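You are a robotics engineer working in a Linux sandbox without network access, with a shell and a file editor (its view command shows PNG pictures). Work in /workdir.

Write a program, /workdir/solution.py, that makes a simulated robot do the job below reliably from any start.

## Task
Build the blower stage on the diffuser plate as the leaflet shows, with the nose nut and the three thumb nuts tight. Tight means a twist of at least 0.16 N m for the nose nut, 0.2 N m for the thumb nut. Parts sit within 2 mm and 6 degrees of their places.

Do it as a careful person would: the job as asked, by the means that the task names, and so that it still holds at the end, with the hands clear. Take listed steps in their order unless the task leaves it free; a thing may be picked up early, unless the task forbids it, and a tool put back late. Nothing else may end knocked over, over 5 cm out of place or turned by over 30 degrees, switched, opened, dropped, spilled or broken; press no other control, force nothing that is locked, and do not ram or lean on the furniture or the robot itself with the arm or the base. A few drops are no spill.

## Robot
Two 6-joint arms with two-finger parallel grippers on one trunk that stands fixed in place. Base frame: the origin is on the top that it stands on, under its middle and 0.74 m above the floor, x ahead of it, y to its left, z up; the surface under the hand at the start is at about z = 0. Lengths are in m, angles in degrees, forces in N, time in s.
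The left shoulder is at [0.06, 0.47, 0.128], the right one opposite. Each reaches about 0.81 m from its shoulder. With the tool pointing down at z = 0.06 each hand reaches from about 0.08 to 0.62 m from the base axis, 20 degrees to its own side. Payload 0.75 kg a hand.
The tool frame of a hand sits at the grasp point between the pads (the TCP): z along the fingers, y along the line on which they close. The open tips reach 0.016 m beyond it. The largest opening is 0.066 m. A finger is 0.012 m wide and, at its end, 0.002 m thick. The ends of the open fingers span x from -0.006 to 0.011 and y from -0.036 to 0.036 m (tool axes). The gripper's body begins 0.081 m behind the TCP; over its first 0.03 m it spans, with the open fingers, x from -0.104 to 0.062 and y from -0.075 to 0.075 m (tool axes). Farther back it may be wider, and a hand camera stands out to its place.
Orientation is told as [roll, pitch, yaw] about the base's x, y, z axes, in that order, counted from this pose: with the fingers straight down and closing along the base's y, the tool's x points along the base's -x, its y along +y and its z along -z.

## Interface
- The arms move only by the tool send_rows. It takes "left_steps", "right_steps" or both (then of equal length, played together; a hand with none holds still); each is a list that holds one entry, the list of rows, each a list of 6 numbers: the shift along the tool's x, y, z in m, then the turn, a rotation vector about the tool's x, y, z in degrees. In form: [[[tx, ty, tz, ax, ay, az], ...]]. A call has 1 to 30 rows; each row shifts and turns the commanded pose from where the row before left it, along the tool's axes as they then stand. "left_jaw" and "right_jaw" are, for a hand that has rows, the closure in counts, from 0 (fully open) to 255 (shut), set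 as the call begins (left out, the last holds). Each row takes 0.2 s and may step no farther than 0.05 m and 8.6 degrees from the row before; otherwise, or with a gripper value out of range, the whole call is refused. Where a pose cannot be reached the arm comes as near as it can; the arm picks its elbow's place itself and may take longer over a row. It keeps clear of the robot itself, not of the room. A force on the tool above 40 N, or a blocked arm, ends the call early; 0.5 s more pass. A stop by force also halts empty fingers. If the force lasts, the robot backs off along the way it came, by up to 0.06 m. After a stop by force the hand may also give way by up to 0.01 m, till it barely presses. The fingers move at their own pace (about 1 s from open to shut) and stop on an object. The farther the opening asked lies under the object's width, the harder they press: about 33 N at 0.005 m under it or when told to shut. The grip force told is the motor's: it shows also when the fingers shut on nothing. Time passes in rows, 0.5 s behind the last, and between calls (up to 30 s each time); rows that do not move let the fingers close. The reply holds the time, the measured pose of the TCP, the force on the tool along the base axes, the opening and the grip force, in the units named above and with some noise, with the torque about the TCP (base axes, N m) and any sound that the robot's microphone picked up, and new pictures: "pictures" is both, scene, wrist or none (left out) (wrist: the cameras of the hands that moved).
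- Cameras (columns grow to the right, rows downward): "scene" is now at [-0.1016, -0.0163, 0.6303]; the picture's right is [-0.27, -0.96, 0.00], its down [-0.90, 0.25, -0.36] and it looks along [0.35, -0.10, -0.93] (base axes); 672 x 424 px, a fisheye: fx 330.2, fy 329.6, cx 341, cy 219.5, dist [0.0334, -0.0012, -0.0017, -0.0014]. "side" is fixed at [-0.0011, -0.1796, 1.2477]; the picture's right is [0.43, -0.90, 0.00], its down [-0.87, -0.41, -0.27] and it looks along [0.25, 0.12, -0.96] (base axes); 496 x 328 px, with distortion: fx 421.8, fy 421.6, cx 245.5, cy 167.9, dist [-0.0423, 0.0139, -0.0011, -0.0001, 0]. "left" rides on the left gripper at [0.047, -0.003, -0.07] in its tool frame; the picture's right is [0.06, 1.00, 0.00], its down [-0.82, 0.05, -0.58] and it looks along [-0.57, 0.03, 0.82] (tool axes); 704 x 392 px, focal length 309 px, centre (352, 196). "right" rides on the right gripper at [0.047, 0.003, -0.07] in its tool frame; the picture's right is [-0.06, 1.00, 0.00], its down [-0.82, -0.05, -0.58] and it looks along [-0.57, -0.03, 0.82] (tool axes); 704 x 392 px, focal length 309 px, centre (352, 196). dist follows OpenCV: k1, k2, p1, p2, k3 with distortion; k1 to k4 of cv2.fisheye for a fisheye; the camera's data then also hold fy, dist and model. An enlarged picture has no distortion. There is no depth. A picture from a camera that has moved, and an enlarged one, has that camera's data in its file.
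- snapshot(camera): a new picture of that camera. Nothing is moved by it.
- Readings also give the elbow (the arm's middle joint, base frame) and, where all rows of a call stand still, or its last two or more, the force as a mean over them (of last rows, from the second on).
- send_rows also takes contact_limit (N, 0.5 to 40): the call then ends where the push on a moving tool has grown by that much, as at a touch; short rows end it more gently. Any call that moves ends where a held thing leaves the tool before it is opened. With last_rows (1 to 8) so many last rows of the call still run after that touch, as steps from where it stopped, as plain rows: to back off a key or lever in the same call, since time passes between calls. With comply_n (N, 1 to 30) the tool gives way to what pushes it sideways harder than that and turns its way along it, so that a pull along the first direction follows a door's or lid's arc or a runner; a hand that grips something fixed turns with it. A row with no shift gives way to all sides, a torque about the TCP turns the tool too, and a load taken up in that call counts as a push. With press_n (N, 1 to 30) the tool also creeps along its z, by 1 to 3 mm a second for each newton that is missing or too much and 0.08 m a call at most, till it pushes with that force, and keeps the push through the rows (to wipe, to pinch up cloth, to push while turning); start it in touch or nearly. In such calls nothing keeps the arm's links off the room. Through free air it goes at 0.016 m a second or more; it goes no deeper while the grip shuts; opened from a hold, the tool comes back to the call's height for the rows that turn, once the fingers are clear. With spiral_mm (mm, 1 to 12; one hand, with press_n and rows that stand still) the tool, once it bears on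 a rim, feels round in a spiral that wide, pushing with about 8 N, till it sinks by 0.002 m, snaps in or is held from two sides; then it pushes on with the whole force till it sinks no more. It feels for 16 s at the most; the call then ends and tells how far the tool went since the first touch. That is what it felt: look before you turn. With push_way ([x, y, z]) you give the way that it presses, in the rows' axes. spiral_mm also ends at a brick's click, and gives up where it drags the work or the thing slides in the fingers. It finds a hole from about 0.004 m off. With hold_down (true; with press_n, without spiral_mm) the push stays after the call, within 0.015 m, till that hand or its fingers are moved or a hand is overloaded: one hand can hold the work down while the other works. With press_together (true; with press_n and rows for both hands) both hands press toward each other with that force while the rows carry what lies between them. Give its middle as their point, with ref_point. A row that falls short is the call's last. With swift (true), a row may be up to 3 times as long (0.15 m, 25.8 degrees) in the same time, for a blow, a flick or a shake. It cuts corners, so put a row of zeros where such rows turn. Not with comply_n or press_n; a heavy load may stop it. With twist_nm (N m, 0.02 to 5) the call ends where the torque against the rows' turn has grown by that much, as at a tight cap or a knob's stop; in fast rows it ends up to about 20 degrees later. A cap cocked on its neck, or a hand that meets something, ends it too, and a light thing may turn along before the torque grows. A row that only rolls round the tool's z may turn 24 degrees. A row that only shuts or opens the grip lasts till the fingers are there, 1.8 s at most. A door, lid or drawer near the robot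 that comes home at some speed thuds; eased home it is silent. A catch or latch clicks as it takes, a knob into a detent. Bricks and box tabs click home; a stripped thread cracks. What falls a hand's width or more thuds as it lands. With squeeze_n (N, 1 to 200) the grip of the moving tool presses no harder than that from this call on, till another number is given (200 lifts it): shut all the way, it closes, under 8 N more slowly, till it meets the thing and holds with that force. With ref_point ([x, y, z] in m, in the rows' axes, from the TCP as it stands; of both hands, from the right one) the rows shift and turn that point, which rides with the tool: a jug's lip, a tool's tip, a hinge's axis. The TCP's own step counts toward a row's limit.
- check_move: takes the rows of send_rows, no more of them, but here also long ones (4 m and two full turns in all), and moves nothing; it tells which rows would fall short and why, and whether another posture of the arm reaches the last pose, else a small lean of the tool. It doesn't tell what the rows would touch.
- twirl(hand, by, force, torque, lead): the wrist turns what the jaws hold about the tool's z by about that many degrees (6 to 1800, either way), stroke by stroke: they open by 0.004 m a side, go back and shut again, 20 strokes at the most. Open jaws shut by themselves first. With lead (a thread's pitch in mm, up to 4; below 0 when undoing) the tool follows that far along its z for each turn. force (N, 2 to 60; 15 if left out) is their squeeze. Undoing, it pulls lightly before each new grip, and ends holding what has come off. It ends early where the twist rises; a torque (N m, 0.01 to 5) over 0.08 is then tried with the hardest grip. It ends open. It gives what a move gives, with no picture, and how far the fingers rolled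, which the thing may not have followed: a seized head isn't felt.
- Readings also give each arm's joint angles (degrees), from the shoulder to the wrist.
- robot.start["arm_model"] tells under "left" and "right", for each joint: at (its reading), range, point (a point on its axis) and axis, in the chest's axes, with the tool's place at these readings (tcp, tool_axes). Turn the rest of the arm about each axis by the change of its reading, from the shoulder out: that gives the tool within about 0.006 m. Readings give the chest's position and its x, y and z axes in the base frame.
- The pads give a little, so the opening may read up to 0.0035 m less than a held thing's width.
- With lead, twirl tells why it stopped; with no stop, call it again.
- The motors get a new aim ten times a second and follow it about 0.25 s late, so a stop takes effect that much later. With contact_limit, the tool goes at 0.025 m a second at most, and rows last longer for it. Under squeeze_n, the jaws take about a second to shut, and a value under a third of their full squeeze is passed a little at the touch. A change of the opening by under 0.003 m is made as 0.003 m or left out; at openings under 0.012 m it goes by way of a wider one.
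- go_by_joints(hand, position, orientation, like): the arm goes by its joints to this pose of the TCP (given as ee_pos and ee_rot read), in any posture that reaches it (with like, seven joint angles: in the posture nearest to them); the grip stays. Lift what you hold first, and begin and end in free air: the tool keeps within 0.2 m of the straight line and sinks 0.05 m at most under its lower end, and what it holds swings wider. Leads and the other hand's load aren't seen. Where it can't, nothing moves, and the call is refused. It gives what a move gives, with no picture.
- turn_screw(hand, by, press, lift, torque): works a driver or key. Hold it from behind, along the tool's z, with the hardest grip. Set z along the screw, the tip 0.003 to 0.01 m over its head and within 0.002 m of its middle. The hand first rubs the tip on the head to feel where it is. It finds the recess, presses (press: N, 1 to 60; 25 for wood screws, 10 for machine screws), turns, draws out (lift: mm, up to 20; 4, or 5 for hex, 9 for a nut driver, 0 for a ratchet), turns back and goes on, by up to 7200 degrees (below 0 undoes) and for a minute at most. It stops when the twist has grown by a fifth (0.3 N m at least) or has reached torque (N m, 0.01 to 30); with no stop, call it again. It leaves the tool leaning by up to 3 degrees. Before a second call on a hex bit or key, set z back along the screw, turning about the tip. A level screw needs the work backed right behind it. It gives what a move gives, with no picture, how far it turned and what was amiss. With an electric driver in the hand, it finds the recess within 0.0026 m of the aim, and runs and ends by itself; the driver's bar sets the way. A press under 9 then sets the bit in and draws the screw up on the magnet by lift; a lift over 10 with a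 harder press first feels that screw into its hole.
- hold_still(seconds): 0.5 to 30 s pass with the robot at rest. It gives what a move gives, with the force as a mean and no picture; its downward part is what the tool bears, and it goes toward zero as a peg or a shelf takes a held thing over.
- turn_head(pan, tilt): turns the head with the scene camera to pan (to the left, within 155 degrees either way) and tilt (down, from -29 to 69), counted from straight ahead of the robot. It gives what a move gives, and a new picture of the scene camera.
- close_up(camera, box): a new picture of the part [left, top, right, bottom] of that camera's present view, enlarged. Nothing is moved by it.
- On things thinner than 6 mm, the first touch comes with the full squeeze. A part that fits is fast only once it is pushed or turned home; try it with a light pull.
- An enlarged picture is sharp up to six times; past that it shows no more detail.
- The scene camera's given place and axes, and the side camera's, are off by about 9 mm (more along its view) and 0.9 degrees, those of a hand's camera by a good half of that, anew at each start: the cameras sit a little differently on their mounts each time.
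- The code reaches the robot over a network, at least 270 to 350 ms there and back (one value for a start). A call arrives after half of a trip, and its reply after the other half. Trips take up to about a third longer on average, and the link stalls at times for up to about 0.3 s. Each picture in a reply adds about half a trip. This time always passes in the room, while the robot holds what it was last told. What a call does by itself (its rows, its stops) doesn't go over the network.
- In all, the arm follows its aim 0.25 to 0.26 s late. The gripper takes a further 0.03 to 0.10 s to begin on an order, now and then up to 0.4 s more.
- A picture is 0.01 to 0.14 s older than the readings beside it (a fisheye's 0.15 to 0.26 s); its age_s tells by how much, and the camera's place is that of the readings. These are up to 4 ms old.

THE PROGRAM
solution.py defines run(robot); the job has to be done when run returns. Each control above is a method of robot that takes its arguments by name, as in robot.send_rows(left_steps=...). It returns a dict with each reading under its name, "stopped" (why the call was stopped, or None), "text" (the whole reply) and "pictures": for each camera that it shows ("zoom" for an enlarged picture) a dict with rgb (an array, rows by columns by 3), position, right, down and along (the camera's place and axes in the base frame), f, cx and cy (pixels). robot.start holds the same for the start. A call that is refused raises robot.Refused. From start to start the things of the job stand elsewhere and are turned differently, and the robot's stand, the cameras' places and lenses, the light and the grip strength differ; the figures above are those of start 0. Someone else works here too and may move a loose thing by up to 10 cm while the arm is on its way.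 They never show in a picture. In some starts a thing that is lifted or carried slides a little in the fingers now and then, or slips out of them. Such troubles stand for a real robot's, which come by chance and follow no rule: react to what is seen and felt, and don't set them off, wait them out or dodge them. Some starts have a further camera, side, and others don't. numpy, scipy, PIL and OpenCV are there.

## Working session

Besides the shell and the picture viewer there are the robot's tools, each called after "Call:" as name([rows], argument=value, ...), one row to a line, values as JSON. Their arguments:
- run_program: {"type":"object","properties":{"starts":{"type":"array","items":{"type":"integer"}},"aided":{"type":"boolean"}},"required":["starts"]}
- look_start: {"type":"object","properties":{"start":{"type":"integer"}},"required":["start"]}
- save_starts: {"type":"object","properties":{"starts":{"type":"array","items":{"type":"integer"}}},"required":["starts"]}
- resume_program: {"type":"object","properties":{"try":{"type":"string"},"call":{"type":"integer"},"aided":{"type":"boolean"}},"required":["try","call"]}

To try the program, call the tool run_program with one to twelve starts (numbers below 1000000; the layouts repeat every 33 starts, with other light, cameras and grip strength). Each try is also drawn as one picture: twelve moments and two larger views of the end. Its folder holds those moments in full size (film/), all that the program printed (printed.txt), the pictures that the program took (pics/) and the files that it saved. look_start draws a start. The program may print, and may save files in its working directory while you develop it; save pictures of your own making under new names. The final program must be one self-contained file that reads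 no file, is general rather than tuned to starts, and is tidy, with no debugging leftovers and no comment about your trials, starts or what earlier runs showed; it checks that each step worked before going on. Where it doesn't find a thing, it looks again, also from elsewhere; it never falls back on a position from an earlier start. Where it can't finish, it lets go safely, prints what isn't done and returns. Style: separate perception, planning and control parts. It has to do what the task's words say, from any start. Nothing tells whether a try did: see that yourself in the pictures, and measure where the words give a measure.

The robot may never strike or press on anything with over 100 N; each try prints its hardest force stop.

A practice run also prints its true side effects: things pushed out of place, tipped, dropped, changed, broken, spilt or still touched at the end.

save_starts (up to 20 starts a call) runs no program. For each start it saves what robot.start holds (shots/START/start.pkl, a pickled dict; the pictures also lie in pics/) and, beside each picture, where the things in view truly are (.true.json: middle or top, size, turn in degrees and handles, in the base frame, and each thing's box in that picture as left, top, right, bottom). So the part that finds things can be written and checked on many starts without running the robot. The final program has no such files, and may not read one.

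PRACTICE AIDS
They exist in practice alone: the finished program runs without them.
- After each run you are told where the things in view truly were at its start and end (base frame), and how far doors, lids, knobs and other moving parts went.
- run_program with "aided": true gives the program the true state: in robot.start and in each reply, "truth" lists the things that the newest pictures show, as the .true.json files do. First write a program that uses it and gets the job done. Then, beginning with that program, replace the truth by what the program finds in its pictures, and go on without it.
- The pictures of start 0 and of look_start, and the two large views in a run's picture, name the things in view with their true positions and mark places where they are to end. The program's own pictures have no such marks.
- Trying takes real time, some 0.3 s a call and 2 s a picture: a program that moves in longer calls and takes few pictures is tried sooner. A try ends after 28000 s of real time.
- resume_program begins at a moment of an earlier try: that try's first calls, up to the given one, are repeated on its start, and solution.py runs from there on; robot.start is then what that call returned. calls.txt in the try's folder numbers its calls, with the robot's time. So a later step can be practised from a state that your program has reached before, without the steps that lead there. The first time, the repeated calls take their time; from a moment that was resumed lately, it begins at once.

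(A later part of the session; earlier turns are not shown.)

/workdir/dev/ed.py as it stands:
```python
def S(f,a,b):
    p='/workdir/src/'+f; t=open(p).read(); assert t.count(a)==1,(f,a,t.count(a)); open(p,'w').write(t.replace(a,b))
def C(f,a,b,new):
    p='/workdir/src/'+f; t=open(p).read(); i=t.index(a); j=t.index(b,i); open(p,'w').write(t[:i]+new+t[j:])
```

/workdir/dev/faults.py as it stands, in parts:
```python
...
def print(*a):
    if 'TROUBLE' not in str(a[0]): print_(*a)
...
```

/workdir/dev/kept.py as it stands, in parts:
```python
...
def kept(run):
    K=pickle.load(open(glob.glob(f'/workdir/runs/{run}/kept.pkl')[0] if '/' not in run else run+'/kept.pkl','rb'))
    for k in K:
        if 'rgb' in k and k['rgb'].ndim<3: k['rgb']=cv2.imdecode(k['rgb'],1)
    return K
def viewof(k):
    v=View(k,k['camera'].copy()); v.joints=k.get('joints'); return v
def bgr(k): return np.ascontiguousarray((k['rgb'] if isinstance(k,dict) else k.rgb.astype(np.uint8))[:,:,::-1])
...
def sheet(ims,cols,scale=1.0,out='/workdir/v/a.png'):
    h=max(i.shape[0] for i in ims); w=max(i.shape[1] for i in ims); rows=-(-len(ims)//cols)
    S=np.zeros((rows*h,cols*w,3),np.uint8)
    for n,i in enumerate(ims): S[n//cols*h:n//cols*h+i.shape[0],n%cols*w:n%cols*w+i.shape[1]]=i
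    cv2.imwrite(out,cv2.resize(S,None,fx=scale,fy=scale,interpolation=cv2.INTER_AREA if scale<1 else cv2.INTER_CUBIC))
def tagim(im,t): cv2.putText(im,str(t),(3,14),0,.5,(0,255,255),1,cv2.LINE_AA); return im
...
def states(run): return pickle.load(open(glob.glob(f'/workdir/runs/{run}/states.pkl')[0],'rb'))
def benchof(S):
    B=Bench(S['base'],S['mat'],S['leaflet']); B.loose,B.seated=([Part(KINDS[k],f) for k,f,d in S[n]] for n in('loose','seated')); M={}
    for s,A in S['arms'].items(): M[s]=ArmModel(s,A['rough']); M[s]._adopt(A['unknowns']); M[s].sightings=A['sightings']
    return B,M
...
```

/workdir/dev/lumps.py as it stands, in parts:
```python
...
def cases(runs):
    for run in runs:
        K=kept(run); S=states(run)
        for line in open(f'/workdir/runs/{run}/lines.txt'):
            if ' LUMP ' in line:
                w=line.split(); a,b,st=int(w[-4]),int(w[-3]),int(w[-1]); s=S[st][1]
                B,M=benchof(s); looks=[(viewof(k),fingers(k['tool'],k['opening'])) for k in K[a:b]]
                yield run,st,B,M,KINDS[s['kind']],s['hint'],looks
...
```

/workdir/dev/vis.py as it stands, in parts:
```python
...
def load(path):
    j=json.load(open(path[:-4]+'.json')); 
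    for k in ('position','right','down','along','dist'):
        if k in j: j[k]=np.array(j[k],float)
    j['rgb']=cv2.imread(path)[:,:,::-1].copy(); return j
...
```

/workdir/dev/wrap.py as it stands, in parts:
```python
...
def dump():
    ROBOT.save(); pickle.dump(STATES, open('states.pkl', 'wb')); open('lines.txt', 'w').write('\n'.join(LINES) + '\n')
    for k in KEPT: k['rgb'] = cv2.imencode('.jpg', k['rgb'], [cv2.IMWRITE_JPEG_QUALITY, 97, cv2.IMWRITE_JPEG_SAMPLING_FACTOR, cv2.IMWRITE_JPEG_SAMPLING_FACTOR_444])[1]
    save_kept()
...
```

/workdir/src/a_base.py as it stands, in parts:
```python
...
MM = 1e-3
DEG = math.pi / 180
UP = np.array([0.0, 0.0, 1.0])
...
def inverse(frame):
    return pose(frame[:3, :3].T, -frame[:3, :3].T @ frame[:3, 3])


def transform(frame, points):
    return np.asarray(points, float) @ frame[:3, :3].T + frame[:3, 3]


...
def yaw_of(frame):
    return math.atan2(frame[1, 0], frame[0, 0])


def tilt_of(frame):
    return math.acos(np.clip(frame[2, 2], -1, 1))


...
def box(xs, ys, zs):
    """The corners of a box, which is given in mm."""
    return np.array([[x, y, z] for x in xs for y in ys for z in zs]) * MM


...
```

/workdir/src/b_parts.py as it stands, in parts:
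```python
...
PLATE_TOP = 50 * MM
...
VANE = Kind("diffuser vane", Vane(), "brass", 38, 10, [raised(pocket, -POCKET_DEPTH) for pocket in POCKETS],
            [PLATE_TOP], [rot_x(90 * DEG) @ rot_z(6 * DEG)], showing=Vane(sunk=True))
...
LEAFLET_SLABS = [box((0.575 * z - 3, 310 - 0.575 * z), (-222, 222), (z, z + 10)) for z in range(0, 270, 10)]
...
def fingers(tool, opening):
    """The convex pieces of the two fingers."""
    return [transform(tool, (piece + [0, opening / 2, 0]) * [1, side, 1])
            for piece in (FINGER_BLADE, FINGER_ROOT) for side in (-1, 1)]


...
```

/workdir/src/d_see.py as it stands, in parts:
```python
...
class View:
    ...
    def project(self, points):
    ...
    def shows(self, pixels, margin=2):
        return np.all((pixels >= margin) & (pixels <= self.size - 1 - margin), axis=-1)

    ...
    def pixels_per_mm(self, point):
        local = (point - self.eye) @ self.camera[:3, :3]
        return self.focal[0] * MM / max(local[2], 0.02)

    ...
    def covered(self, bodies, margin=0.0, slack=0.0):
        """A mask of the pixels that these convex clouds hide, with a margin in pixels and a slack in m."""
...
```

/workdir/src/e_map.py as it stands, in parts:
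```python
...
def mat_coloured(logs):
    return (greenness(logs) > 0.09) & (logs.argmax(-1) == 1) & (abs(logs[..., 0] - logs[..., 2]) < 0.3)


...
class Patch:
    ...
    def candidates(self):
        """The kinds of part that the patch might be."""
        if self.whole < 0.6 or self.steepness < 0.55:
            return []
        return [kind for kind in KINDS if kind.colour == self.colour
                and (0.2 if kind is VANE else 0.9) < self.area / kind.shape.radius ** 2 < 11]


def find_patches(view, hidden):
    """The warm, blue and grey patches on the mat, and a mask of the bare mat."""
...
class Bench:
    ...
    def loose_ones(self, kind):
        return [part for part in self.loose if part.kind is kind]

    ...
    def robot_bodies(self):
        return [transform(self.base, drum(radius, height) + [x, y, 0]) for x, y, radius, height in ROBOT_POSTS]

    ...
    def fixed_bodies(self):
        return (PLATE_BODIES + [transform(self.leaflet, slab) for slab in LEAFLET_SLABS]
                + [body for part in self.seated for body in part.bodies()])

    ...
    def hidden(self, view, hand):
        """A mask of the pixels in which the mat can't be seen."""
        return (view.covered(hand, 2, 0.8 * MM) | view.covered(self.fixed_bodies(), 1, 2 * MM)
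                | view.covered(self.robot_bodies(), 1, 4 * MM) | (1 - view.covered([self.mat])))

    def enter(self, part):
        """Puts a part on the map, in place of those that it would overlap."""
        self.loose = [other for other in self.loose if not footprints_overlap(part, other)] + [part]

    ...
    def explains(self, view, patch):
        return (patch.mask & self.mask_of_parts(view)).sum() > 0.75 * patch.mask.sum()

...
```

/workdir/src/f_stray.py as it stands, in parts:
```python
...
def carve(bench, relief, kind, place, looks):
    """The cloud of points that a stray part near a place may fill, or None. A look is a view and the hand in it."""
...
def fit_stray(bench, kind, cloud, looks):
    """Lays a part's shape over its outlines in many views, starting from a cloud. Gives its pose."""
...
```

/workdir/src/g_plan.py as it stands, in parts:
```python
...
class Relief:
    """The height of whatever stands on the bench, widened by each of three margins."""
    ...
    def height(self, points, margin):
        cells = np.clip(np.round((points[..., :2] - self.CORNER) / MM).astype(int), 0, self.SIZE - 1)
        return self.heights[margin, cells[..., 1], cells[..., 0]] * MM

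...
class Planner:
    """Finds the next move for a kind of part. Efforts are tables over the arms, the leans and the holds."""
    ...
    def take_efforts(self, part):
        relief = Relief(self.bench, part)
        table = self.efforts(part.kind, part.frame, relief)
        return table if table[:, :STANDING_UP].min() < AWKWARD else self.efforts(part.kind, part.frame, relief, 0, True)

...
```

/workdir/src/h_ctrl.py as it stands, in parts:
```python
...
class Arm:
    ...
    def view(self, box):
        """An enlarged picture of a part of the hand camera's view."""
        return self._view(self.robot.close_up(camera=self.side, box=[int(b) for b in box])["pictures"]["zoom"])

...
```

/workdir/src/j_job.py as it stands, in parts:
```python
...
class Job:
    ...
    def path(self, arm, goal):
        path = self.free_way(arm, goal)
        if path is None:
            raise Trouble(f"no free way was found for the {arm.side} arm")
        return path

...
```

```bash
cd /workdir; grep -n "searched\|DROP\|LUMP\|TROUBLE\|MOVE" runs/041_start21/lines.txt | cut -c1-200; echo; grep -n "searched\| id " runs/041_start14/lines.txt | head -70 | cut -c1-200; cat runs/041_start21/printed.txt | tail; ls shots/14 shots/14/pics
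```

```text
21:   109 #43 searched 40 [9, 1, 1, 1, 1, 3, 1, 3]
22:   109 #43 MOVE 1 diffuser vane left lean 0 spin 90 w 38 from [-11. 335.] to [-56.  23.  44.] cost 0.0
35:   163 #71 MOVE 2 diffuser vane left lean 0 spin 90 w 38 from [222. 391.] to [-28.  53.  44.] cost 0.0
43:   201 #91 MOVE 3 diffuser vane right lean 0 spin 270 w 38 from [140. -82.] to [13. 59. 44.] cost 0.0
46:   230 #103 DROP diffuser vane [ 22.  56. 110.]
47:   231 #104 TROUBLE dev drop on plate
49:   239 #108 searched 8 [7, 1, 1, 1, 1, 3, 1, 3]
50:   239 #108 MOVE 5 diffuser vane left lean 0 spin 270 w 38 from [-61. 189.] to [48. 37. 44.] cost 0.0
59:   274 #127 MOVE 6 diffuser vane left lean -7 spin 270 w 38 from [-92. 277.] to [60. -2. 44.] cost 0.6
67:   311 #150 MOVE 7 diffuser vane left lean -19 spin 270 w 38 from [ 16. 400.] to [ 45. -41.  44.] cost 1.9
70:   333 #160 DROP diffuser vane [ 76.  23. 106.]
71:   335 #161 TROUBLE dev drop on plate
73:   345 #165 searched 8 [5, 1, 1, 1, 1, 3, 1, 3]
74:   345 #165 MOVE 9 diffuser vane right lean 0 spin 270 w 38 from [-185.  135.] to [ 45. -41.  44.] cost 4.4
87:   420 #203 MOVE 10 diffuser vane left lean -26 spin 270 w 38 from [-76. 414.] to [  8. -60.  44.] cost 4.9
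89:   427 #206 MOVE 11 diffuser vane left lean 12 spin 90 w 38 from [-76. 414.] to [13. 59. 44.] cost 5.4
91:   428 #208 MOVE 12 diffuser vane left lean 22 spin 90 w 38 from [-76. 414.] to [13. 59. 44.] cost 5.5
93:   430 #210 MOVE 13 diffuser vane left lean 0 spin 0 w 10 from [-76. 414.] to [-169.  134.    0.] cost 4.9
97:   464 #226 MOVE 14 diffuser vane right lean 0 spin 90 w 38 from [-170.  135.] to [  8. -60.  44.] cost 0.4
106:   499 #245 MOVE 15 diffuser vane right lean 12 spin 0 w 10 from [-205.  -33.] to [  43. -165.    0.] cost 5.8
110:   532 #260 MOVE 16 diffuser vane right lean 0 spin 90 w 38 from [  43. -166.] to [-32. -51.  44.] cost 0.0
113:   553 #271 DROP diffuser vane [-30. -47. 112.]
114:   554 #272 TROUBLE dev drop on plate
116:   563 #276 searched 8 [3, 1, 1, 1, 1, 3, 1, 3]
117:   563 #276 MOVE 18 diffuser vane right lean -3 spin 0 w 38 from [-163. -149.] to [  43. -165.    4.] cost 20.8
122:   597 #291 MOVE 19 diffuser vane right lean 33 spin 0 w 38 from [  43. -166.] to [ 163. -209.    0.] cost 12.3
127:   632 #305 MOVE 20 diffuser vane right lean 12 spin 90 w 38 from [ 162. -208.] to [-32. -51.  44.] cost 0.7
137:   676 #327 MOVE 21 diffuser vane left lean 22 spin 180 w 38 from [ -3. 139.] to [131. 286.   4.] cost 51.7
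142:   730 #346 MOVE 22 diffuser vane left lean 33 spin 0 w 38 from [131. 287.] to [160. 346.   0.] cost 14.7
147:   769 #361 MOVE 23 diffuser vane left lean 0 spin 90 w 38 from [161. 350.] to [13. 59. 44.] cost 3.0

1:    90 #22   id blue 1.2 [  71. -443.] ('inlet shroud', 0) v 14
2:    90 #23   id grey 5.5 [ 121. -149.] ('spacer sleeve', 0) v 15
3:    90 #24   id brass 5.3 [134.  46.] None v 16
4:    90 #25   id grey 4.5 [ -95. -170.] ('thumb nut', 0) v 17
5:    90 #26   id grey 4.5 [-141. -271.] ('spacer sleeve', 0) v 18
6:    90 #27   id grey 4.1 [-191. -159.] ('thumb nut', 0) v 19
7:    99 #29   id brass 5.3 [133. 186.] ('diffuser vane', 0) v 21
8:    99 #30   id grey 4.9 [-164.   28.] ('thumb nut', 0) v 22
9:    99 #31   id grey 4.7 [-140.  110.] ('spacer sleeve', 0) v 23
10:    99 #32   id brass 4.3 [-194.  167.] ('diffuser vane', 0) v 24
11:   113 #36   id grey 3.3 [-54. 291.] ('impeller', 0) v 27
12:   113 #37   id brass 5.3 [-96. 404.] ('diffuser vane', 0) v 28
13:   113 #38   id brass 5.1 [ 41. 165.] ('diffuser vane', 0) v 29
14:   113 #39   id red 4.7 [ 20. 398.] ('nose nut', 90) v 30
15:   113 #40   id orange 4.7 [ 73. 294.] ('labyrinth seal', 0) v 31
16:   113 #41   id brass 4.4 [ 94. 393.] ('diffuser vane', 0) v 32
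17:   113 #41   id grey 4.4 [ 80. 439.] ('shaft collar', 0) v 32
18:   113 #42   id brass 4.0 [232. 343.] ('diffuser vane', 0) v 33
19:   125 #44   id brass 4.0 [-255.  309.] ('diffuser vane', 0) v 35
20:   150 #51   id brass 4.8 [137.  63.] ('diffuser vane', 0) v 40
21:   442 #108 searched 40 [8, 1, 1, 1, 1, 3, 1, 3]
43:   597 #176 searched 8 [5, 1, 1, 1, 1, 3, 1, 3]
49:   699 #209   id brass 4.6 [  54. -167.] ('diffuser vane', 90) v 104
50:   742 #219 searched 8 [6, 1, 1, 1, 1, 3, 1, 3]
73:   972 #305 searched 8 [3, 1, 1, 1, 1, 3, 1, 3]
79:  1077 #339   id brass 4.6 [ 20. 187.] ('diffuser vane', 90) v 151
80:  1130 #351 searched 8 [4, 1, 1, 1, 1, 3, 1, 3]
112:  1450 #467 searched 8 [1, 1, 1, 1, 1, 3, 1, 3]
118:  1576 #505   id brass 4.7 [ 179. -304.] ('diffuser vane', 90) v 202
119:  1625 #516 searched 8 [2, 1, 1, 1, 1, 3, 1, 3]
MODE A
   812 #382 KIND diffuser vane enough lacks True
clock 827.0 calls 384 pics 90 real 2996 cpu 93 seated 8
shots/14:
pics
start.pkl

shots/14/pics:
000_left.json
000_left.png
000_left.true.json
000_right.json
000_right.png
000_right.true.json
000_scene.json
000_scene.png
000_scene.true.json
000_side.json
000_side.png
000_side.true.json
```

```bash
cd /workdir; cat > /tmp/t21.py <<'EOF'
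exec(open('/workdir/dev/kept.py').read())
ST=states('041_start21'); tag,S=ST[-1]; B,M=benchof(S)
print(tag,[(p.kind.name,(p.frame[:3,3]/MM).round(),round(tilt_of(p.frame)/DEG)) for p in B.loose if p.kind is VANE])
print('leaflet',(B.leaflet[:3,3]/MM).round(),yaw_of(B.leaflet)/DEG,'base',(B.base[:3,3]/MM).round())
P=Planner(B,M,[])
for p in B.loose_ones(VANE):
    t=P.take_efforts(p); print(p.frame); print(t.round(1).reshape(2,-1))
    print(transform(inverse(B.leaflet),p.middle)/MM)
    for s,m in M.items(): print(s, np.linalg.norm((p.middle-m.base[:3,3])[:2]))
EOF
python3 /tmp/t21.py
```

```text
diffuser vane [('diffuser vane', array([193., 123.,   5.]), 90), ('diffuser vane', array([161., 350.,   0.]), 0)]
leaflet [222.  35.   0.] -4.0 base [-263.   48.    0.]
[[-0.976  0.102  0.192  0.193]
 [ 0.191 -0.017  0.981  0.123]
 [ 0.103  0.995 -0.003  0.005]
 [ 0.     0.     0.     1.   ]]
[[inf inf inf inf inf inf inf inf inf inf inf inf inf inf inf inf inf inf inf inf inf inf]
 [inf inf inf inf inf inf inf inf inf inf inf inf inf inf inf inf inf inf inf inf inf inf]]
[-33.738  96.672   4.655]
left 0.5557087903662995
right 0.683003968545492
[[ 0.899  0.437 -0.     0.161]
 [-0.437  0.899 -0.     0.35 ]
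 [-0.     0.     1.     0.   ]
 [ 0.     0.     0.     1.   ]]
[[0.  0.  inf 0.  0.  0.  inf 0.  0.1 0.1 inf 0.1 0.3 0.3 inf 0.3 1.4 0.7 inf 0.7 inf 1.3 inf 1.3 inf 2.3 inf 2.3 0.2 0.3 inf 0.3 inf 0.9 inf 0.9 inf 2.  inf inf inf 5.8 inf 3.8]
 [inf inf inf inf inf inf inf inf inf inf inf inf inf inf inf inf inf inf inf inf inf inf inf inf inf inf inf inf inf inf inf inf inf inf inf inf inf inf inf inf inf inf inf inf]]
[-82.549 309.76   10.5  ]
left 0.40362881294898817
right 0.8532455273345291
```

View /workdir/runs/041_start21/film.png

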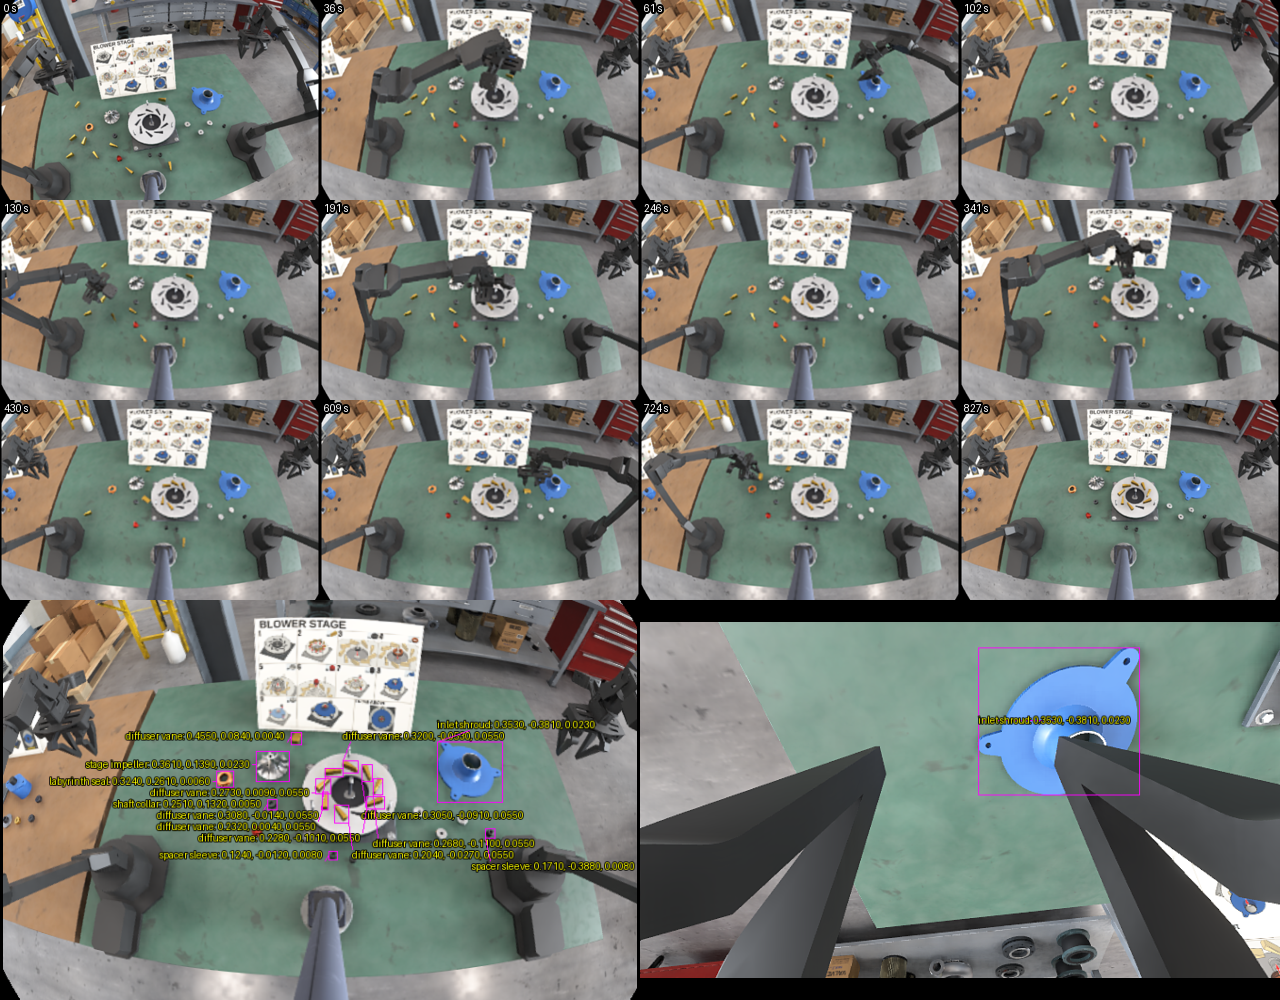

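```bash
cd /workdir; cat > /tmp/t14.py <<'EOF'
exec(open('/workdir/dev/kept.py').read())
ST=states('041_start14'); tag,S=ST[1]; B,M=benchof(S); K=kept('041_start14')
P=np.array([-112,-49,10])*MM
ims=[]
for i,k in enumerate(K[:75]):
    if k.get('joints') is None: continue
    v=viewof(k); px=v.project(P)
    if v.shows(px,15):
        hand=fingers(k['tool'],k['opening']); hid=B.hidden(v,hand)
        pa,bare=find_patches(v,hid)
        near=[p for p in pa if np.linalg.norm(p.centre-px)<25*v.pixels_per_mm(P)]
        print(i,k['side'],px.round(),round(v.pixels_per_mm(P),1),'hidden',hid[int(px[1]),int(px[0])],[(p.colour,round(p.whole,2),round(p.steepness,2),round(p.area/.02**2,2),len(p.candidates())) for p in near])
        im=bgr(v); cs=cv2.findContours(hid,cv2.RETR_LIST,cv2.CHAIN_APPROX_NONE)[0]; cv2.drawContours(im,cs,-1,(255,0,255),1)
        x,y=px.astype(int); r=int(45*v.pixels_per_mm(P)); im=cv2.copyMakeBorder(im,r,r,r,r,0)[y:y+2*r,x:x+2*r]; ims.append(tagim(cv2.resize(im,(240,240)),i))
sheet(ims[:20],5)
EOF
python3 /tmp/t14.py
```

```text
0 left [213. 135.] 1.2 hidden 1 [('brass', np.float64(0.84), np.float64(0.83), np.float64(0.54), 1)]
1 left [485.  65.] 1.2 hidden 1 [('brass', np.float64(1.0), np.float64(0.91), np.float64(1.08), 1)]
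3 left [221. 120.] 1.1 hidden 0 [('brass', np.float64(0.46), np.float64(0.54), np.float64(0.37), 0)]
4 left [263. 143.] 0.9 hidden 1 []
5 left [278. 175.] 0.8 hidden 1 []
6 left [440. 267.] 1.0 hidden 1 []
8 right [375. 206.] 0.8 hidden 1 []
9 right [510. 113.] 1.1 hidden 1 [('brass', np.float64(0.36), np.float64(0.47), np.float64(0.29), 0)]
12 right [212. 138.] 1.1 hidden 1 []
13 right [228. 117.] 1.0 hidden 1 []
14 right [205. 306.] 0.9 hidden 1 [('brass', np.float64(0.43), np.float64(0.69), np.float64(0.51), 0)]
20 right [466. 117.] 1.1 hidden 1 [('brass', np.float64(0.47), np.float64(0.94), np.float64(0.67), 0)]
36 left [294. 216.] 0.9 hidden 1 [('brass', np.float64(0.47), np.float64(0.9), np.float64(0.53), 0)]
39 right [315. 251.] 0.7 hidden 1 []
43 right [103. 276.] 0.6 hidden 1 []
44 right [306. 184.] 1.0 hidden 0 [('brass', np.float64(0.55), np.float64(0.93), np.float64(0.99), 0)]
46 left [319. 336.] 0.4 hidden 0 []
48 left [635. 134.] 1.0 hidden 0 [('brass', np.float64(0.5), np.float64(0.73), np.float64(0.74), 0)]
50 left [616. 314.] 0.5 hidden 1 []
51 left [515. 281.] 0.8 hidden 1 []
54 right [460. 311.] 0.5 hidden 0 [('brass', np.float64(0.27), np.float64(0.42), np.float64(0.34), 0)]
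56 right [404. 100.] 1.1 hidden 0 [('brass', np.float64(0.56), np.float64(0.99), np.float64(1.05), 0)]
59 right [534. 294.] 0.5 hidden 1 []
60 right [451.  61.] 1.1 hidden 0 [('brass', np.float64(0.49), np.float64(0.96), np.float64(0.71), 0)]
61 left [146. 318.] 0.4 hidden 1 []
65 left [237. 330.] 0.4 hidden 0 []
66 left [397. 369.] 0.7 hidden 1 []
67 left [497. 117.] 1.0 hidden 1 [('brass', np.float64(0.47), np.float64(0.88), np.float64(0.34), 0)]
69 left [424. 160.] 0.8 hidden 1 [('brass', np.float64(0.45), np.float64(0.77), np.float64(0.45), 0)]
70 right [312. 297.] 0.9 hidden 0 [('brass', np.float64(0.51), np.float64(0.77), np.float64(0.87), 0)]
73 right [633.  41.] 1.2 hidden 1 [('brass', np.float64(0.49), np.float64(0.75), np.float64(0.76), 0)]
```

View /workdir/v/a.png

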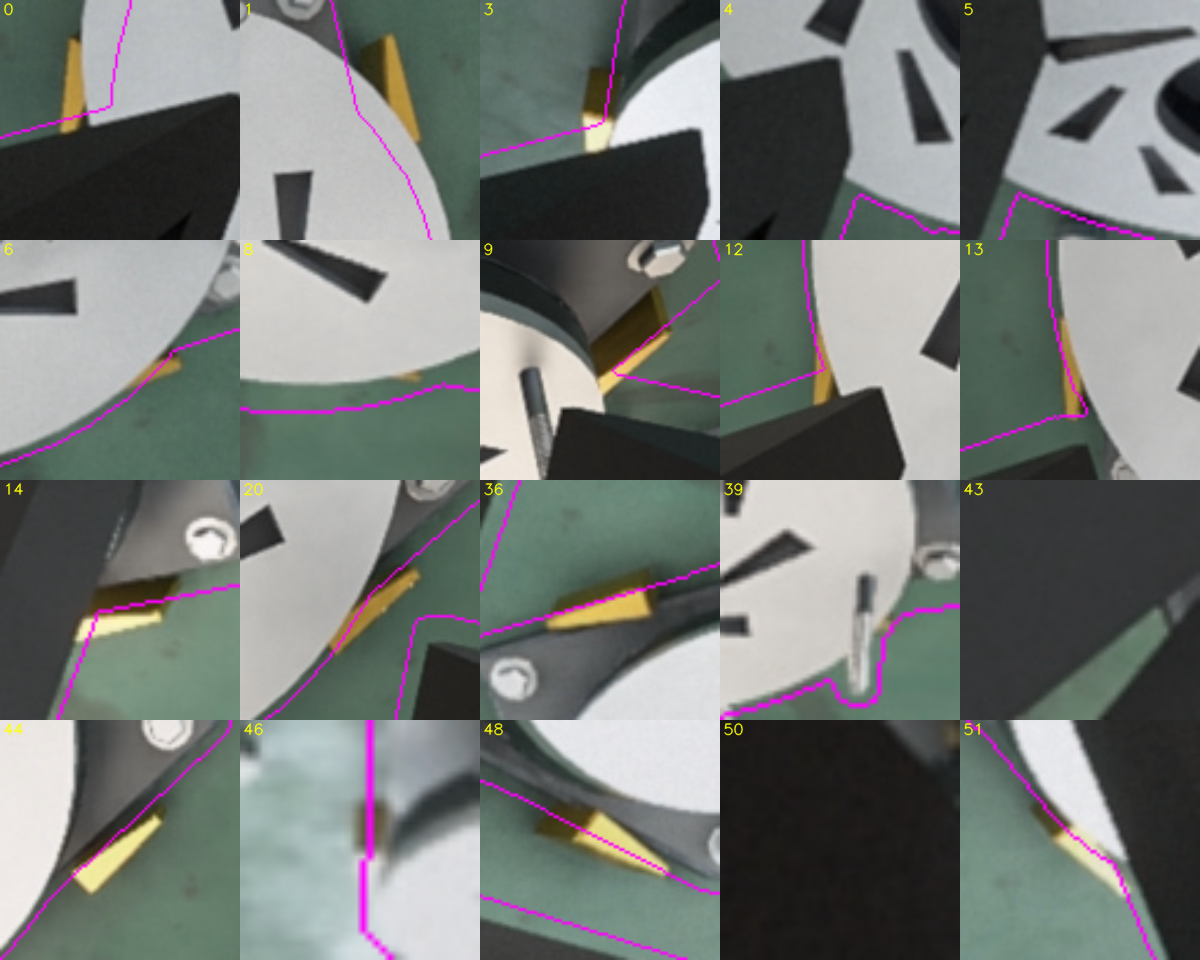

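```bash
cd /workdir; python3 - <<'EOF'
import json,glob,pickle,numpy as np
exec(open('/workdir/dev/kept.py').read())
ST=states('041_start14'); tag,S=ST[1]; B,M=benchof(S)
print(transform(inverse(B.base),np.array([-112,-49,10])*MM))
for f in ('scene','side'):
    d=json.load(open(f'shots/14/pics/000_{f}.true.json'))
    for t in (d if isinstance(d,list) else d.get('things',d)):
        if 'vane' in str(t): print(f,str(t)[:150])
EOF
grep -n "searched\| id brass" runs/036_start47/lines.txt | head -20; for d in runs/03[268]_start*; do echo -n "$(basename $d): "; grep "searched 40" $d/lines.txt | head -1; done
```

```text
[ 0.15  -0.098  0.01 ]
scene {'name': 'diffuser vane', 'centre': [0.398, 0.013, 0.011], 'size': [0.038, 0.012, 0.021], 'yaw': -101.0, 'tilt': 0, 'foot_top_z': [0.0, 0.021], 'box':
scene {'name': 'diffuser vane', 'centre': [0.004, 0.26, 0.011], 'size': [0.038, 0.012, 0.021], 'yaw': 6.0, 'tilt': 0, 'foot_top_z': [0.0, 0.021], 'box': [18
scene {'name': 'diffuser vane', 'centre': [0.068, 0.118, 0.011], 'size': [0.038, 0.012, 0.021], 'yaw': -105.0, 'tilt': 0, 'foot_top_z': [0.0, 0.021], 'box':
scene {'name': 'diffuser vane', 'centre': [0.148, -0.099, 0.011], 'size': [0.038, 0.012, 0.021], 'yaw': 87.0, 'tilt': 0, 'foot_top_z': [0.0, 0.021], 'box': 
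scene {'name': 'diffuser vane', 'centre': [0.392, 0.137, 0.011], 'size': [0.038, 0.012, 0.021], 'yaw': -78.0, 'tilt': 0, 'foot_top_z': [0.0, 0.021], 'box': 
scene {'name': 'diffuser vane', 'centre': [0.489, 0.294, 0.011], 'size': [0.038, 0.012, 0.021], 'yaw': -44.0, 'tilt': 0, 'foot_top_z': [0.0, 0.021], 'box': 
scene {'name': 'diffuser vane', 'centre': [0.163, 0.354, 0.011], 'size': [0.038, 0.012, 0.021], 'yaw': -34.0, 'tilt': 0, 'foot_top_z': [0.0, 0.021], 'box': 
scene {'name': 'diffuser vane', 'centre': [0.352, 0.343, 0.011], 'size': [0.038, 0.012, 0.021], 'yaw': 6.0, 'tilt': 0, 'foot_top_z': [0.0, 0.021], 'box': [1
scene {'name': 'diffuser vane', 'centre': [0.302, 0.119, 0.011], 'size': [0.038, 0.012, 0.021], 'yaw': 48.0, 'tilt': 0, 'foot_top_z': [0.0, 0.021], 'box': [
side {'name': 'diffuser vane', 'centre': [0.398, 0.013, 0.011], 'size': [0.038, 0.012, 0.021], 'yaw': -101.0, 'tilt': 0, 'foot_top_z': [0.0, 0.021]}
side {'name': 'diffuser vane', 'centre': [0.004, 0.26, 0.011], 'size': [0.038, 0.012, 0.021], 'yaw': 6.0, 'tilt': 0, 'foot_top_z': [0.0, 0.021], 'box': [10
side {'name': 'diffuser vane', 'centre': [0.068, 0.118, 0.011], 'size': [0.038, 0.012, 0.021], 'yaw': -105.0, 'tilt': 0, 'foot_top_z': [0.0, 0.021], 'box':
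side {'name': 'diffuser vane', 'centre': [0.148, -0.099, 0.011], 'size': [0.038, 0.012, 0.021], 'yaw': 87.0, 'tilt': 0, 'foot_top_z': [0.0, 0.021], 'box': 
side {'name': 'diffuser vane', 'centre': [0.392, 0.137, 0.011], 'size': [0.038, 0.012, 0.021], 'yaw': -78.0, 'tilt': 0, 'foot_top_z': [0.0, 0.021], 'box': 
side {'name': 'diffuser vane', 'centre': [0.489, 0.294, 0.011], 'size': [0.038, 0.012, 0.021], 'yaw': -44.0, 'tilt': 0, 'foot_top_z': [0.0, 0.021]}
side {'name': 'diffuser vane', 'centre': [0.163, 0.354, 0.011], 'size': [0.038, 0.012, 0.021], 'yaw': -34.0, 'tilt': 0, 'foot_top_z': [0.0, 0.021], 'box': 
side {'name': 'diffuser vane', 'centre': [0.352, 0.343, 0.011], 'size': [0.038, 0.012, 0.021], 'yaw': 6.0, 'tilt': 0, 'foot_top_z': [0.0, 0.021], 'box': [7
side {'name': 'diffuser vane', 'centre': [0.302, 0.119, 0.011], 'size': [0.038, 0.012, 0.021], 'yaw': 48.0, 'tilt': 0, 'foot_top_z': [0.0, 0.021], 'box': [
6:    93 #28   id brass 5.1 [133. 186.] ('diffuser vane', 0) v 21
8:    93 #30   id brass 4.1 [-194.  168.] ('diffuser vane', 0) v 23
9:    93 #31   id brass 3.6 [-256.  311.] ('diffuser vane', 0) v 24
11:   113 #36   id brass 4.6 [ 93. 392.] ('diffuser vane', 0) v 27
15:   113 #39   id brass 4.0 [-97. 403.] ('diffuser vane', 0) v 30
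17:   113 #41   id brass 3.9 [ 43. 170.] ('diffuser vane', 0) v 32
18:   121 #43   id brass 5.6 [230. 344.] ('diffuser vane', 0) v 34
19:   121 #44   id brass 4.1 [137.  61.] ('diffuser vane', 0) v 35
20:   211 #63   id brass 5.4 [-113.  -47.] ('diffuser vane', 0) v 46
21:   211 #63 searched 40 [9, 1, 1, 1, 1, 3, 1, 3]
34:   296 #106   id brass 5.1 [118. 202.] ('diffuser vane', 0) v 54
35:   296 #106 searched 12 [8, 1, 1, 1, 1, 3, 1, 3]
032_start33:    142 #48 searched 40 [9, 1, 1, 1, 1, 3, 1, 3]
032_start34:    211 #67 searched 40 [9, 1, 1, 1, 1, 3, 1, 3]
032_start35:    125 #43 searched 40 [10, 1, 1, 1, 1, 3, 1, 3]
032_start36:    107 #43 searched 40 [9, 1, 1, 1, 1, 3, 1, 3]
032_start37:    142 #48 searched 40 [9, 1, 1, 1, 1, 3, 1, 3]
032_start38:    153 #50 searched 40 [9, 1, 1, 1, 1, 3, 1, 3]
032_start39:    129 #50 searched 40 [9, 1, 1, 1, 1, 3, 1, 3]
032_start40:    162 #54 searched 40 [9, 1, 1, 1, 1, 3, 1, 3]
032_start41:    144 #53 searched 40 [9, 1, 1, 1, 1, 3, 1, 3]
032_start42:    128 #48 searched 40 [9, 1, 1, 1, 1, 3, 1, 3]
032_start43:    120 #41 searched 40 [9, 1, 1, 1, 1, 3, 1, 3]
032_start44:    152 #51 searched 40 [9, 1, 1, 1, 1, 3, 1, 3]
036_start45:    116 #44 searched 40 [9, 1, 1, 1, 1, 3, 1, 3]
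036_start46:    136 #48 searched 40 [9, 1, 1, 1, 1, 3, 1, 3]
036_start47:    211 #63 searched 40 [9, 1, 1, 1, 1, 3, 1, 3]
036_start48:    123 #46 searched 40 [9, 1, 1, 1, 1, 3, 1, 3]
036_start49:    117 #45 searched 40 [9, 1, 1, 1, 1, 3, 1, 3]
036_start50:    131 #48 searched 40 [9, 1, 1, 1, 1, 3, 1, 3]
036_start51:    118 #48 searched 40 [9, 1, 1, 1, 1, 3, 1, 3]
036_start52:    168 #55 searched 40 [9, 1, 1, 1, 1, 3, 1, 3]
036_start53:    134 #48 searched 40 [9, 1, 1, 1, 1, 3, 1, 3]
036_start54:    120 #42 searched 40 [9, 1, 1, 1, 1, 3, 1, 3]
036_start55:    147 #52 searched 40 [9, 1, 1, 1, 1, 3, 1, 3]
036_start56:    138 #48 searched 40 [9, 1, 1, 1, 1, 3, 1, 3]
038_start57:    125 #44 searched 40 [9, 1, 1, 1, 1, 3, 1, 3]
038_start58:    127 #46 searched 40 [9, 1, 1, 1, 1, 3, 1, 3]
038_start59:    156 #51 searched 40 [9, 1, 1, 1, 1, 3, 1, 3]
038_start60:    124 #46 searched 40 [9, 1, 1, 1, 1, 3, 1, 3]
038_start61:    144 #50 searched 40 [9, 1, 1, 1, 1, 3, 1, 3]
038_start62:    116 #43 searched 40 [9, 1, 1, 1, 1, 3, 1, 3]
038_start63:    114 #43 searched 40 [9, 1, 1, 1, 1, 3, 1, 3]
038_start64:    129 #49 searched 40 [9, 1, 1, 1, 1, 3, 1, 3]
038_start65:    149 #50 searched 40 [9, 1, 1, 1, 1, 3, 1, 3]
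038_start75:    132 #48 searched 40 [9, 1, 1, 1, 1, 3, 1, 3]
038_start79:    162 #53 searched 40 [9, 1, 1, 1, 1, 3, 1, 3]
038_start87:    121 #41 searched 40 [9, 1, 1, 1, 1, 3, 1, 3]
```

```bash
cd /workdir; for r in 032_start34 036_start52 032_start40 038_start79 038_start59 032_start38 032_start44; do echo $r; awk '/searched 40/{exit} / id /{print}' runs/$r/lines.txt | tail -3; done; cat dev/ed.py; cat dev/lumps.py
```

```text
032_start34
   201 #63   id grey 3.6 [-174. -409.] None v 47
   211 #66   id red 5.3 [154. 172.] ('nose nut', 90) v 49
   211 #67   id grey 3.7 [-156. -292.] None v 50
036_start52
   124 #45   id brass 3.8 [-30. 134.] ('diffuser vane', 0) v 34
   157 #52   id grey 5.2 [-288.  -71.] ('thumb nut', 0) v 38
   168 #55   id grey 4.0 [-126. -336.] ('spacer sleeve', 0) v 40
032_start40
   109 #42   id red 4.3 [178. 377.] ('nose nut', 90) v 34
   120 #45   id brass 4.5 [-185.  450.] ('diffuser vane', 0) v 36
   162 #54   id grey 5.0 [-189. -263.] ('spacer sleeve', 0) v 41
038_start79
   141 #46   id grey 4.8 [  66. -145.] ('spacer sleeve', 0) v 34
   147 #48   id red 4.0 [ 15. 520.] ('nose nut', 90) v 36
   162 #53   id grey 5.3 [  21. -140.] ('spacer sleeve', 0) v 39
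038_start59
   126 #44   id brass 3.8 [183. 216.] ('diffuser vane', 0) v 34
   132 #46   id grey 4.8 [  65. -142.] ('spacer sleeve', 0) v 36
   156 #51   id brass 3.9 [148.  55.] ('diffuser vane', 0) v 39
032_start38
   118 #41   id brass 4.0 [ -3. 204.] ('diffuser vane', 0) v 31
   128 #44   id brass 4.8 [275. 420.] ('diffuser vane', 0) v 33
   153 #50   id brass 3.7 [185.  95.] ('diffuser vane', 0) v 38
032_start44
   114 #42   id brass 4.0 [-23. 211.] ('diffuser vane', 0) v 32
   136 #47   id grey 4.2 [-250.  -59.] ('thumb nut', 0) v 35
   152 #51   id red 5.1 [ 26. 492.] ('nose nut', 90) v 37
def S(f,a,b):
    p='/workdir/src/'+f; t=open(p).read(); assert t.count(a)==1,(f,a,t.count(a)); open(p,'w').write(t.replace(a,b))
def C(f,a,b,new):
    p='/workdir/src/'+f; t=open(p).read(); i=t.index(a); j=t.index(b,i); open(p,'w').write(t[:i]+new+t[j:])
exec(open('/workdir/dev/kept.py').read())
def cases(runs):
    for run in runs:
        K=kept(run); S=states(run)
        for line in open(f'/workdir/runs/{run}/lines.txt'):
            if ' LUMP ' in line:
                w=line.split(); a,b,st=int(w[-4]),int(w[-3]),int(w[-1]); s=S[st][1]
                B,M=benchof(s); looks=[(viewof(k),fingers(k['tool'],k['opening'])) for k in K[a:b]]
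                yield run,st,B,M,KINDS[s['kind']],s['hint'],looks
if __name__=='__main__':
    import os
    runs=sorted(os.path.basename(p) for p in glob.glob('/workdir/runs/04[0]_*')+glob.glob('/workdir/runs/039_*'))
    out=[]
    for run,st,B,M,kind,hint,looks in cases(runs):
        if kind is not VANE: continue
        rel=Relief(B); place=hint*[1,1,0]+UP*min(rel.height(hint,2),PLATE_TOP)
        c=carve(B,rel,kind,place,looks)
        if c is None: continue
        L=lump_of(kind,c); print(run,st,(L.frame[:3,3]/MM).round(),(np.ptp(L.kind.shape.hull,axis=0)/MM).round(),flush=True)
        out.append((run,st,c))
    pickle.dump(out,open('/tmp/clouds.pkl','wb'))
```

```bash
cd /workdir; python3 - <<'EOF'
exec(open('dev/ed.py').read())
S('b_parts.py','''PLATE_BODIES = ([box((-105, 105), (-105, 105), (0, 18)), drum''','''PLATE_FOOT = box((-105, 105), (-105, 105), (0, 18))
PLATE_BODIES = ([PLATE_FOOT, drum''')
S('e_map.py','''def find_patches(view, hidden):
    """The warm, blue and grey patches on the mat, and a mask of the bare mat."""
    logs = np.log(cv2.GaussianBlur(view.rgb, (0, 0), 0.7) + 6)
    mat = mat_coloured(logs) & (hidden == 0)''','''def find_patches(view, hidden, backdrop):
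    """The warm, blue and grey patches on the mat, and a mask of the bare mat.

    Grey does not stand out in the pixels of the backdrop.
    """
    logs, open_mat = np.log(cv2.GaussianBlur(view.rgb, (0, 0), 0.7) + 6), (hidden | backdrop) == 0
    mat = mat_coloured(logs) & open_mat''')
S('e_map.py','''(view.rgb[..., 0] > 225) & (hidden == 0)
    warm, blue = warmth > np.where(glare, 0.24, 0.42), warmth < -0.36''','''(view.rgb[..., 0] > 225) & open_mat
    warm, blue = warmth > np.where(glare, 0.24, 0.42), warmth < -0.36''')
S('e_map.py','''    for family, mask in (("blue", blue), ("warm", warm), ("grey", grey)):
        pixels''','''    for family, mask in (("blue", blue), ("warm", warm), ("grey", grey)):
        blind = blind | backdrop if family == "grey" else blind
        pixels''')
C('e_map.py','''    def hidden(self, view, hand):''','''    def enter(self, part):''','''    def hidden(self, view, hand):
        """Masks of the pixels that can't show a part on the mat, and of those that show it before the plate."""
        backdrop = view.covered([PLATE_FOOT * [1, 1, 0]], 2, 2 * MM)
        hidden = (view.covered(hand, 2, 0.8 * MM) | view.covered(self.set_bodies(), 1, 2 * MM)
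                  | view.covered(self.robot_bodies(), 1, 4 * MM) | (1 - view.covered([self.mat])))
        return hidden | view.covered(PLATE_BODIES, 1, 2 * MM) & (1 - backdrop), backdrop

''')
S('e_map.py','''    def fixed_bodies(self):
        return (PLATE_BODIES + [transform(self.leaflet, slab) for slab in LEAFLET_SLABS]
                + [body for part in self.seated for body in part.bodies()])
''','''    def set_bodies(self):
        """The leaflet, and the parts that are in their seats."""
        return ([transform(self.leaflet, slab) for slab in LEAFLET_SLABS]
                + [body for part in self.seated for body in part.bodies()])
''')
S('e_map.py','''        hidden = self.hidden(view, hand)
        patches, bare = find_patches(view, hidden)''','''        hidden, backdrop = self.hidden(view, hand)
        patches, bare = find_patches(view, hidden, backdrop)''')
S('e_map.py','''            if not patch.candidates() or self.explains(view, patch):''','''            if not patch.candidates() or abs(patch.spot[:2]).max() < PLATE_FOOT.max() or self.explains(view, patch):''')
S('g_plan.py','''        things = bench.fixed_bodies() + [body for part in bench.loose if part is not without for body in part.bodies()]
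        bodies = [(body, 1.0) for body in things] + [(body, 0.0) for body in bench.robot_bodies()]''','''        loose = [body for part in bench.loose if part is not without for body in part.bodies()]
        bodies = [(body, 1.0) for body in PLATE_BODIES + bench.set_bodies() + loose]
        bodies += [(body, 0.0) for body in bench.robot_bodies()]''')
EOF
grep -n "fixed_bodies\|\.hidden(" src/*.py dev/*.py | cut -c1-140; sed -i 's/hid=B.hidden(v,hand)/hid,bd=B.hidden(v,hand)/; s/find_patches(v,hid)/find_patches(v,hid,bd)/' /tmp/t14.py; python3 /tmp/t14.py | cut -c1-200 | sed 's/np.float64//g'
```

```text
src/e_map.py:254:        hidden, backdrop = self.hidden(view, hand)
dev/d2.py:6:    hid=B.hidden(v,fingers(k['tool'],k['opening']))
dev/ideval.py:11:        v=viewof(k); hid=B.hidden(v,fingers(k['tool'],k['opening']))
0 left [213. 135.] 1.2 hidden 1 [('brass', (0.84), (0.83), (0.54), 1)]
1 left [485.  65.] 1.2 hidden 1 [('brass', (1.0), (0.91), (1.08), 1)]
3 left [221. 120.] 1.1 hidden 0 [('brass', (0.46), (0.54), (0.37), 0)]
4 left [263. 143.] 0.9 hidden 1 []
5 left [278. 175.] 0.8 hidden 1 []
6 left [440. 267.] 1.0 hidden 1 []
8 right [375. 206.] 0.8 hidden 1 []
9 right [510. 113.] 1.1 hidden 1 [('brass', (0.36), (0.47), (0.29), 0)]
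12 right [212. 138.] 1.1 hidden 1 []
13 right [228. 117.] 1.0 hidden 1 []
14 right [205. 306.] 0.9 hidden 1 [('brass', (0.43), (0.69), (0.51), 0)]
20 right [466. 117.] 1.1 hidden 1 [('brass', (0.47), (0.94), (0.67), 0)]
36 left [294. 216.] 0.9 hidden 0 [('brass', (1.0), (0.9), (1.6), 1)]
39 right [315. 251.] 0.7 hidden 1 []
43 right [103. 276.] 0.6 hidden 1 []
44 right [306. 184.] 1.0 hidden 0 [('brass', (0.9), (0.93), (1.22), 1)]
46 left [319. 336.] 0.4 hidden 0 []
48 left [635. 134.] 1.0 hidden 0 [('brass', (1.0), (0.73), (1.59), 1)]
50 left [616. 314.] 0.5 hidden 1 []
51 left [515. 281.] 0.8 hidden 1 []
54 right [460. 311.] 0.5 hidden 0 [('brass', (1.0), (0.41), (1.13), 0)]
56 right [404. 100.] 1.1 hidden 0 [('brass', (0.67), (0.99), (1.26), 1)]
59 right [534. 294.] 0.5 hidden 1 []
60 right [451.  61.] 1.1 hidden 0 [('brass', (1.0), (0.96), (1.5), 1)]
61 left [146. 318.] 0.4 hidden 1 []
65 left [237. 330.] 0.4 hidden 0 []
66 left [397. 369.] 0.7 hidden 1 []
67 left [497. 117.] 1.0 hidden 1 [('brass', (0.47), (0.88), (0.34), 0)]
69 left [424. 160.] 0.8 hidden 0 [('brass', (1.0), (0.76), (1.42), 1)]
70 right [312. 297.] 0.9 hidden 0 [('brass', (0.58), (0.77), (1.18), 0)]
73 right [633.  41.] 1.2 hidden 0 [('brass', (1.0), (0.73), (2.69), 1)]
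```

View /workdir/v/a.png

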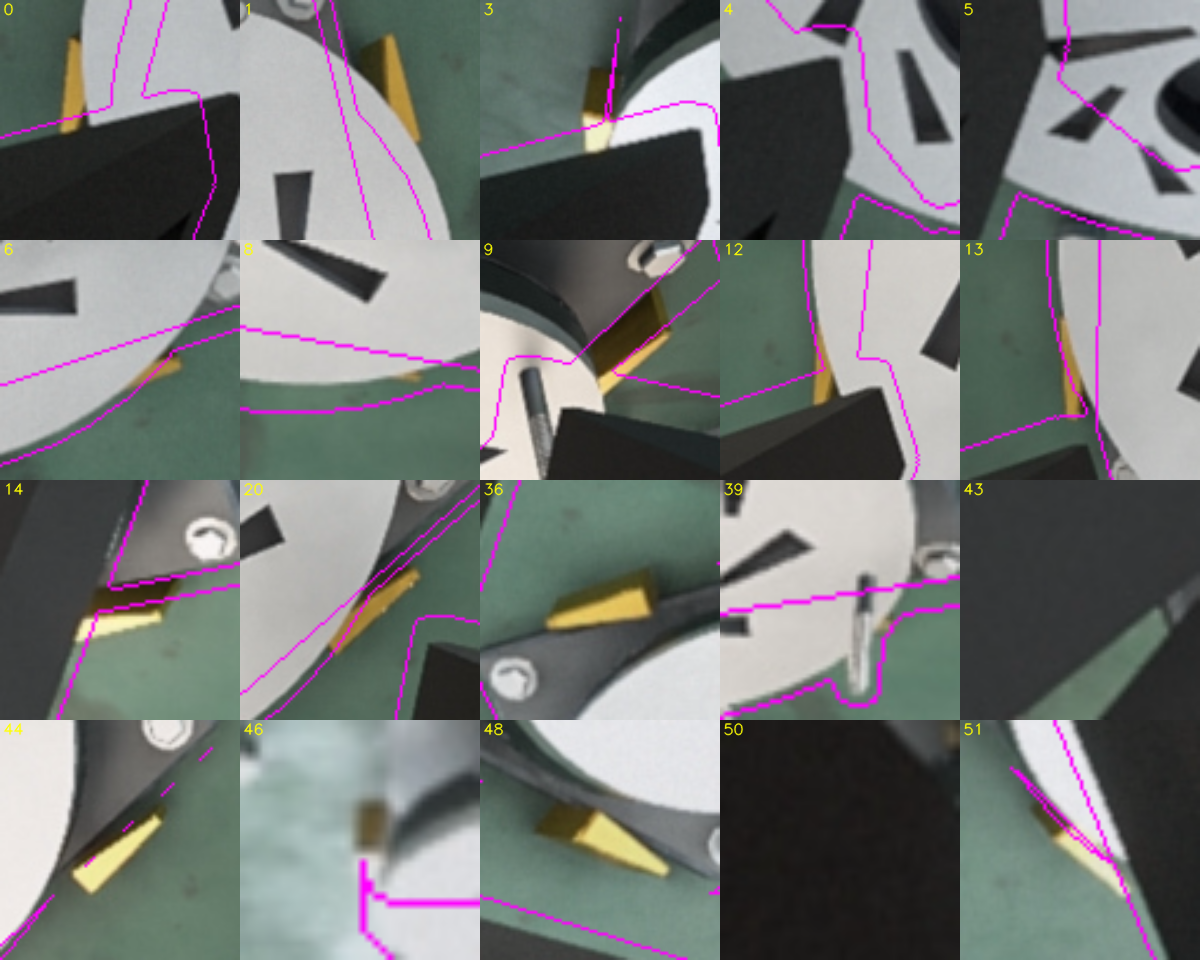

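```bash
cd /workdir; python3 - <<'EOF'
exec(open('dev/ed.py').read())
S('e_map.py','''            shown = (outline & (hidden == 0)).sum()''','''            shown = (outline & ((hidden | backdrop) == 0)).sum()''')
EOF
cat > dev/phantom.py <<'EOF'
exec(open('/workdir/dev/lumps.py').read().split("if __name__")[0])
import os,multiprocessing as mp
def one(run):
    out=[]
    for run,st,B,M,kind,hint,looks in cases([run]):
        rel=Relief(B); place=hint*[1,1,0]+UP*min(rel.height(hint,2),PLATE_TOP)
        c=carve(B,rel,kind,place,looks)
        if c is None: out.append((run,st,kind.name,None,None)); continue
        out.append((run,st,kind.name,c,fit_stray(B,kind,c,looks)))
    return out
if __name__=='__main__':
    runs=sorted(os.path.basename(p) for p in glob.glob('/workdir/runs/041_*'))
    with mp.Pool(8) as P: R=sum(P.map(one,runs),[])
    pickle.dump(R,open('/tmp/phantom.pkl','wb')); print(len(R))
EOF
nproc; time OMP_NUM_THREADS=1 OPENBLAS_NUM_THREADS=1 python3 dev/phantom.py
```

```text
2
Still running in the background as job /tmp/bash_jobs.1000/6556df963028 (pid 5249).
```

```bash
ps aux --sort=-%cpu | head -12 | cut -c1-150; free -m
```

```text
USER       PID %CPU %MEM    VSZ   RSS TTY      STAT START   TIME COMMAND
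root         1  0.5  0.3  66816 13808 ?        S<Ll 02:22   3:15 /process_api --firecracker-init --addr 0.0.0.0:2024 --max-ws-buffer-size 32768 --bloc
root      5276  0.4  0.0      0     0 ?        I    12:34   0:04 [kdamond.0]
               total        used        free      shared  buff/cache   available
Mem:            3984        1856        2217          13          69        2128
Swap:              0           0           0
```

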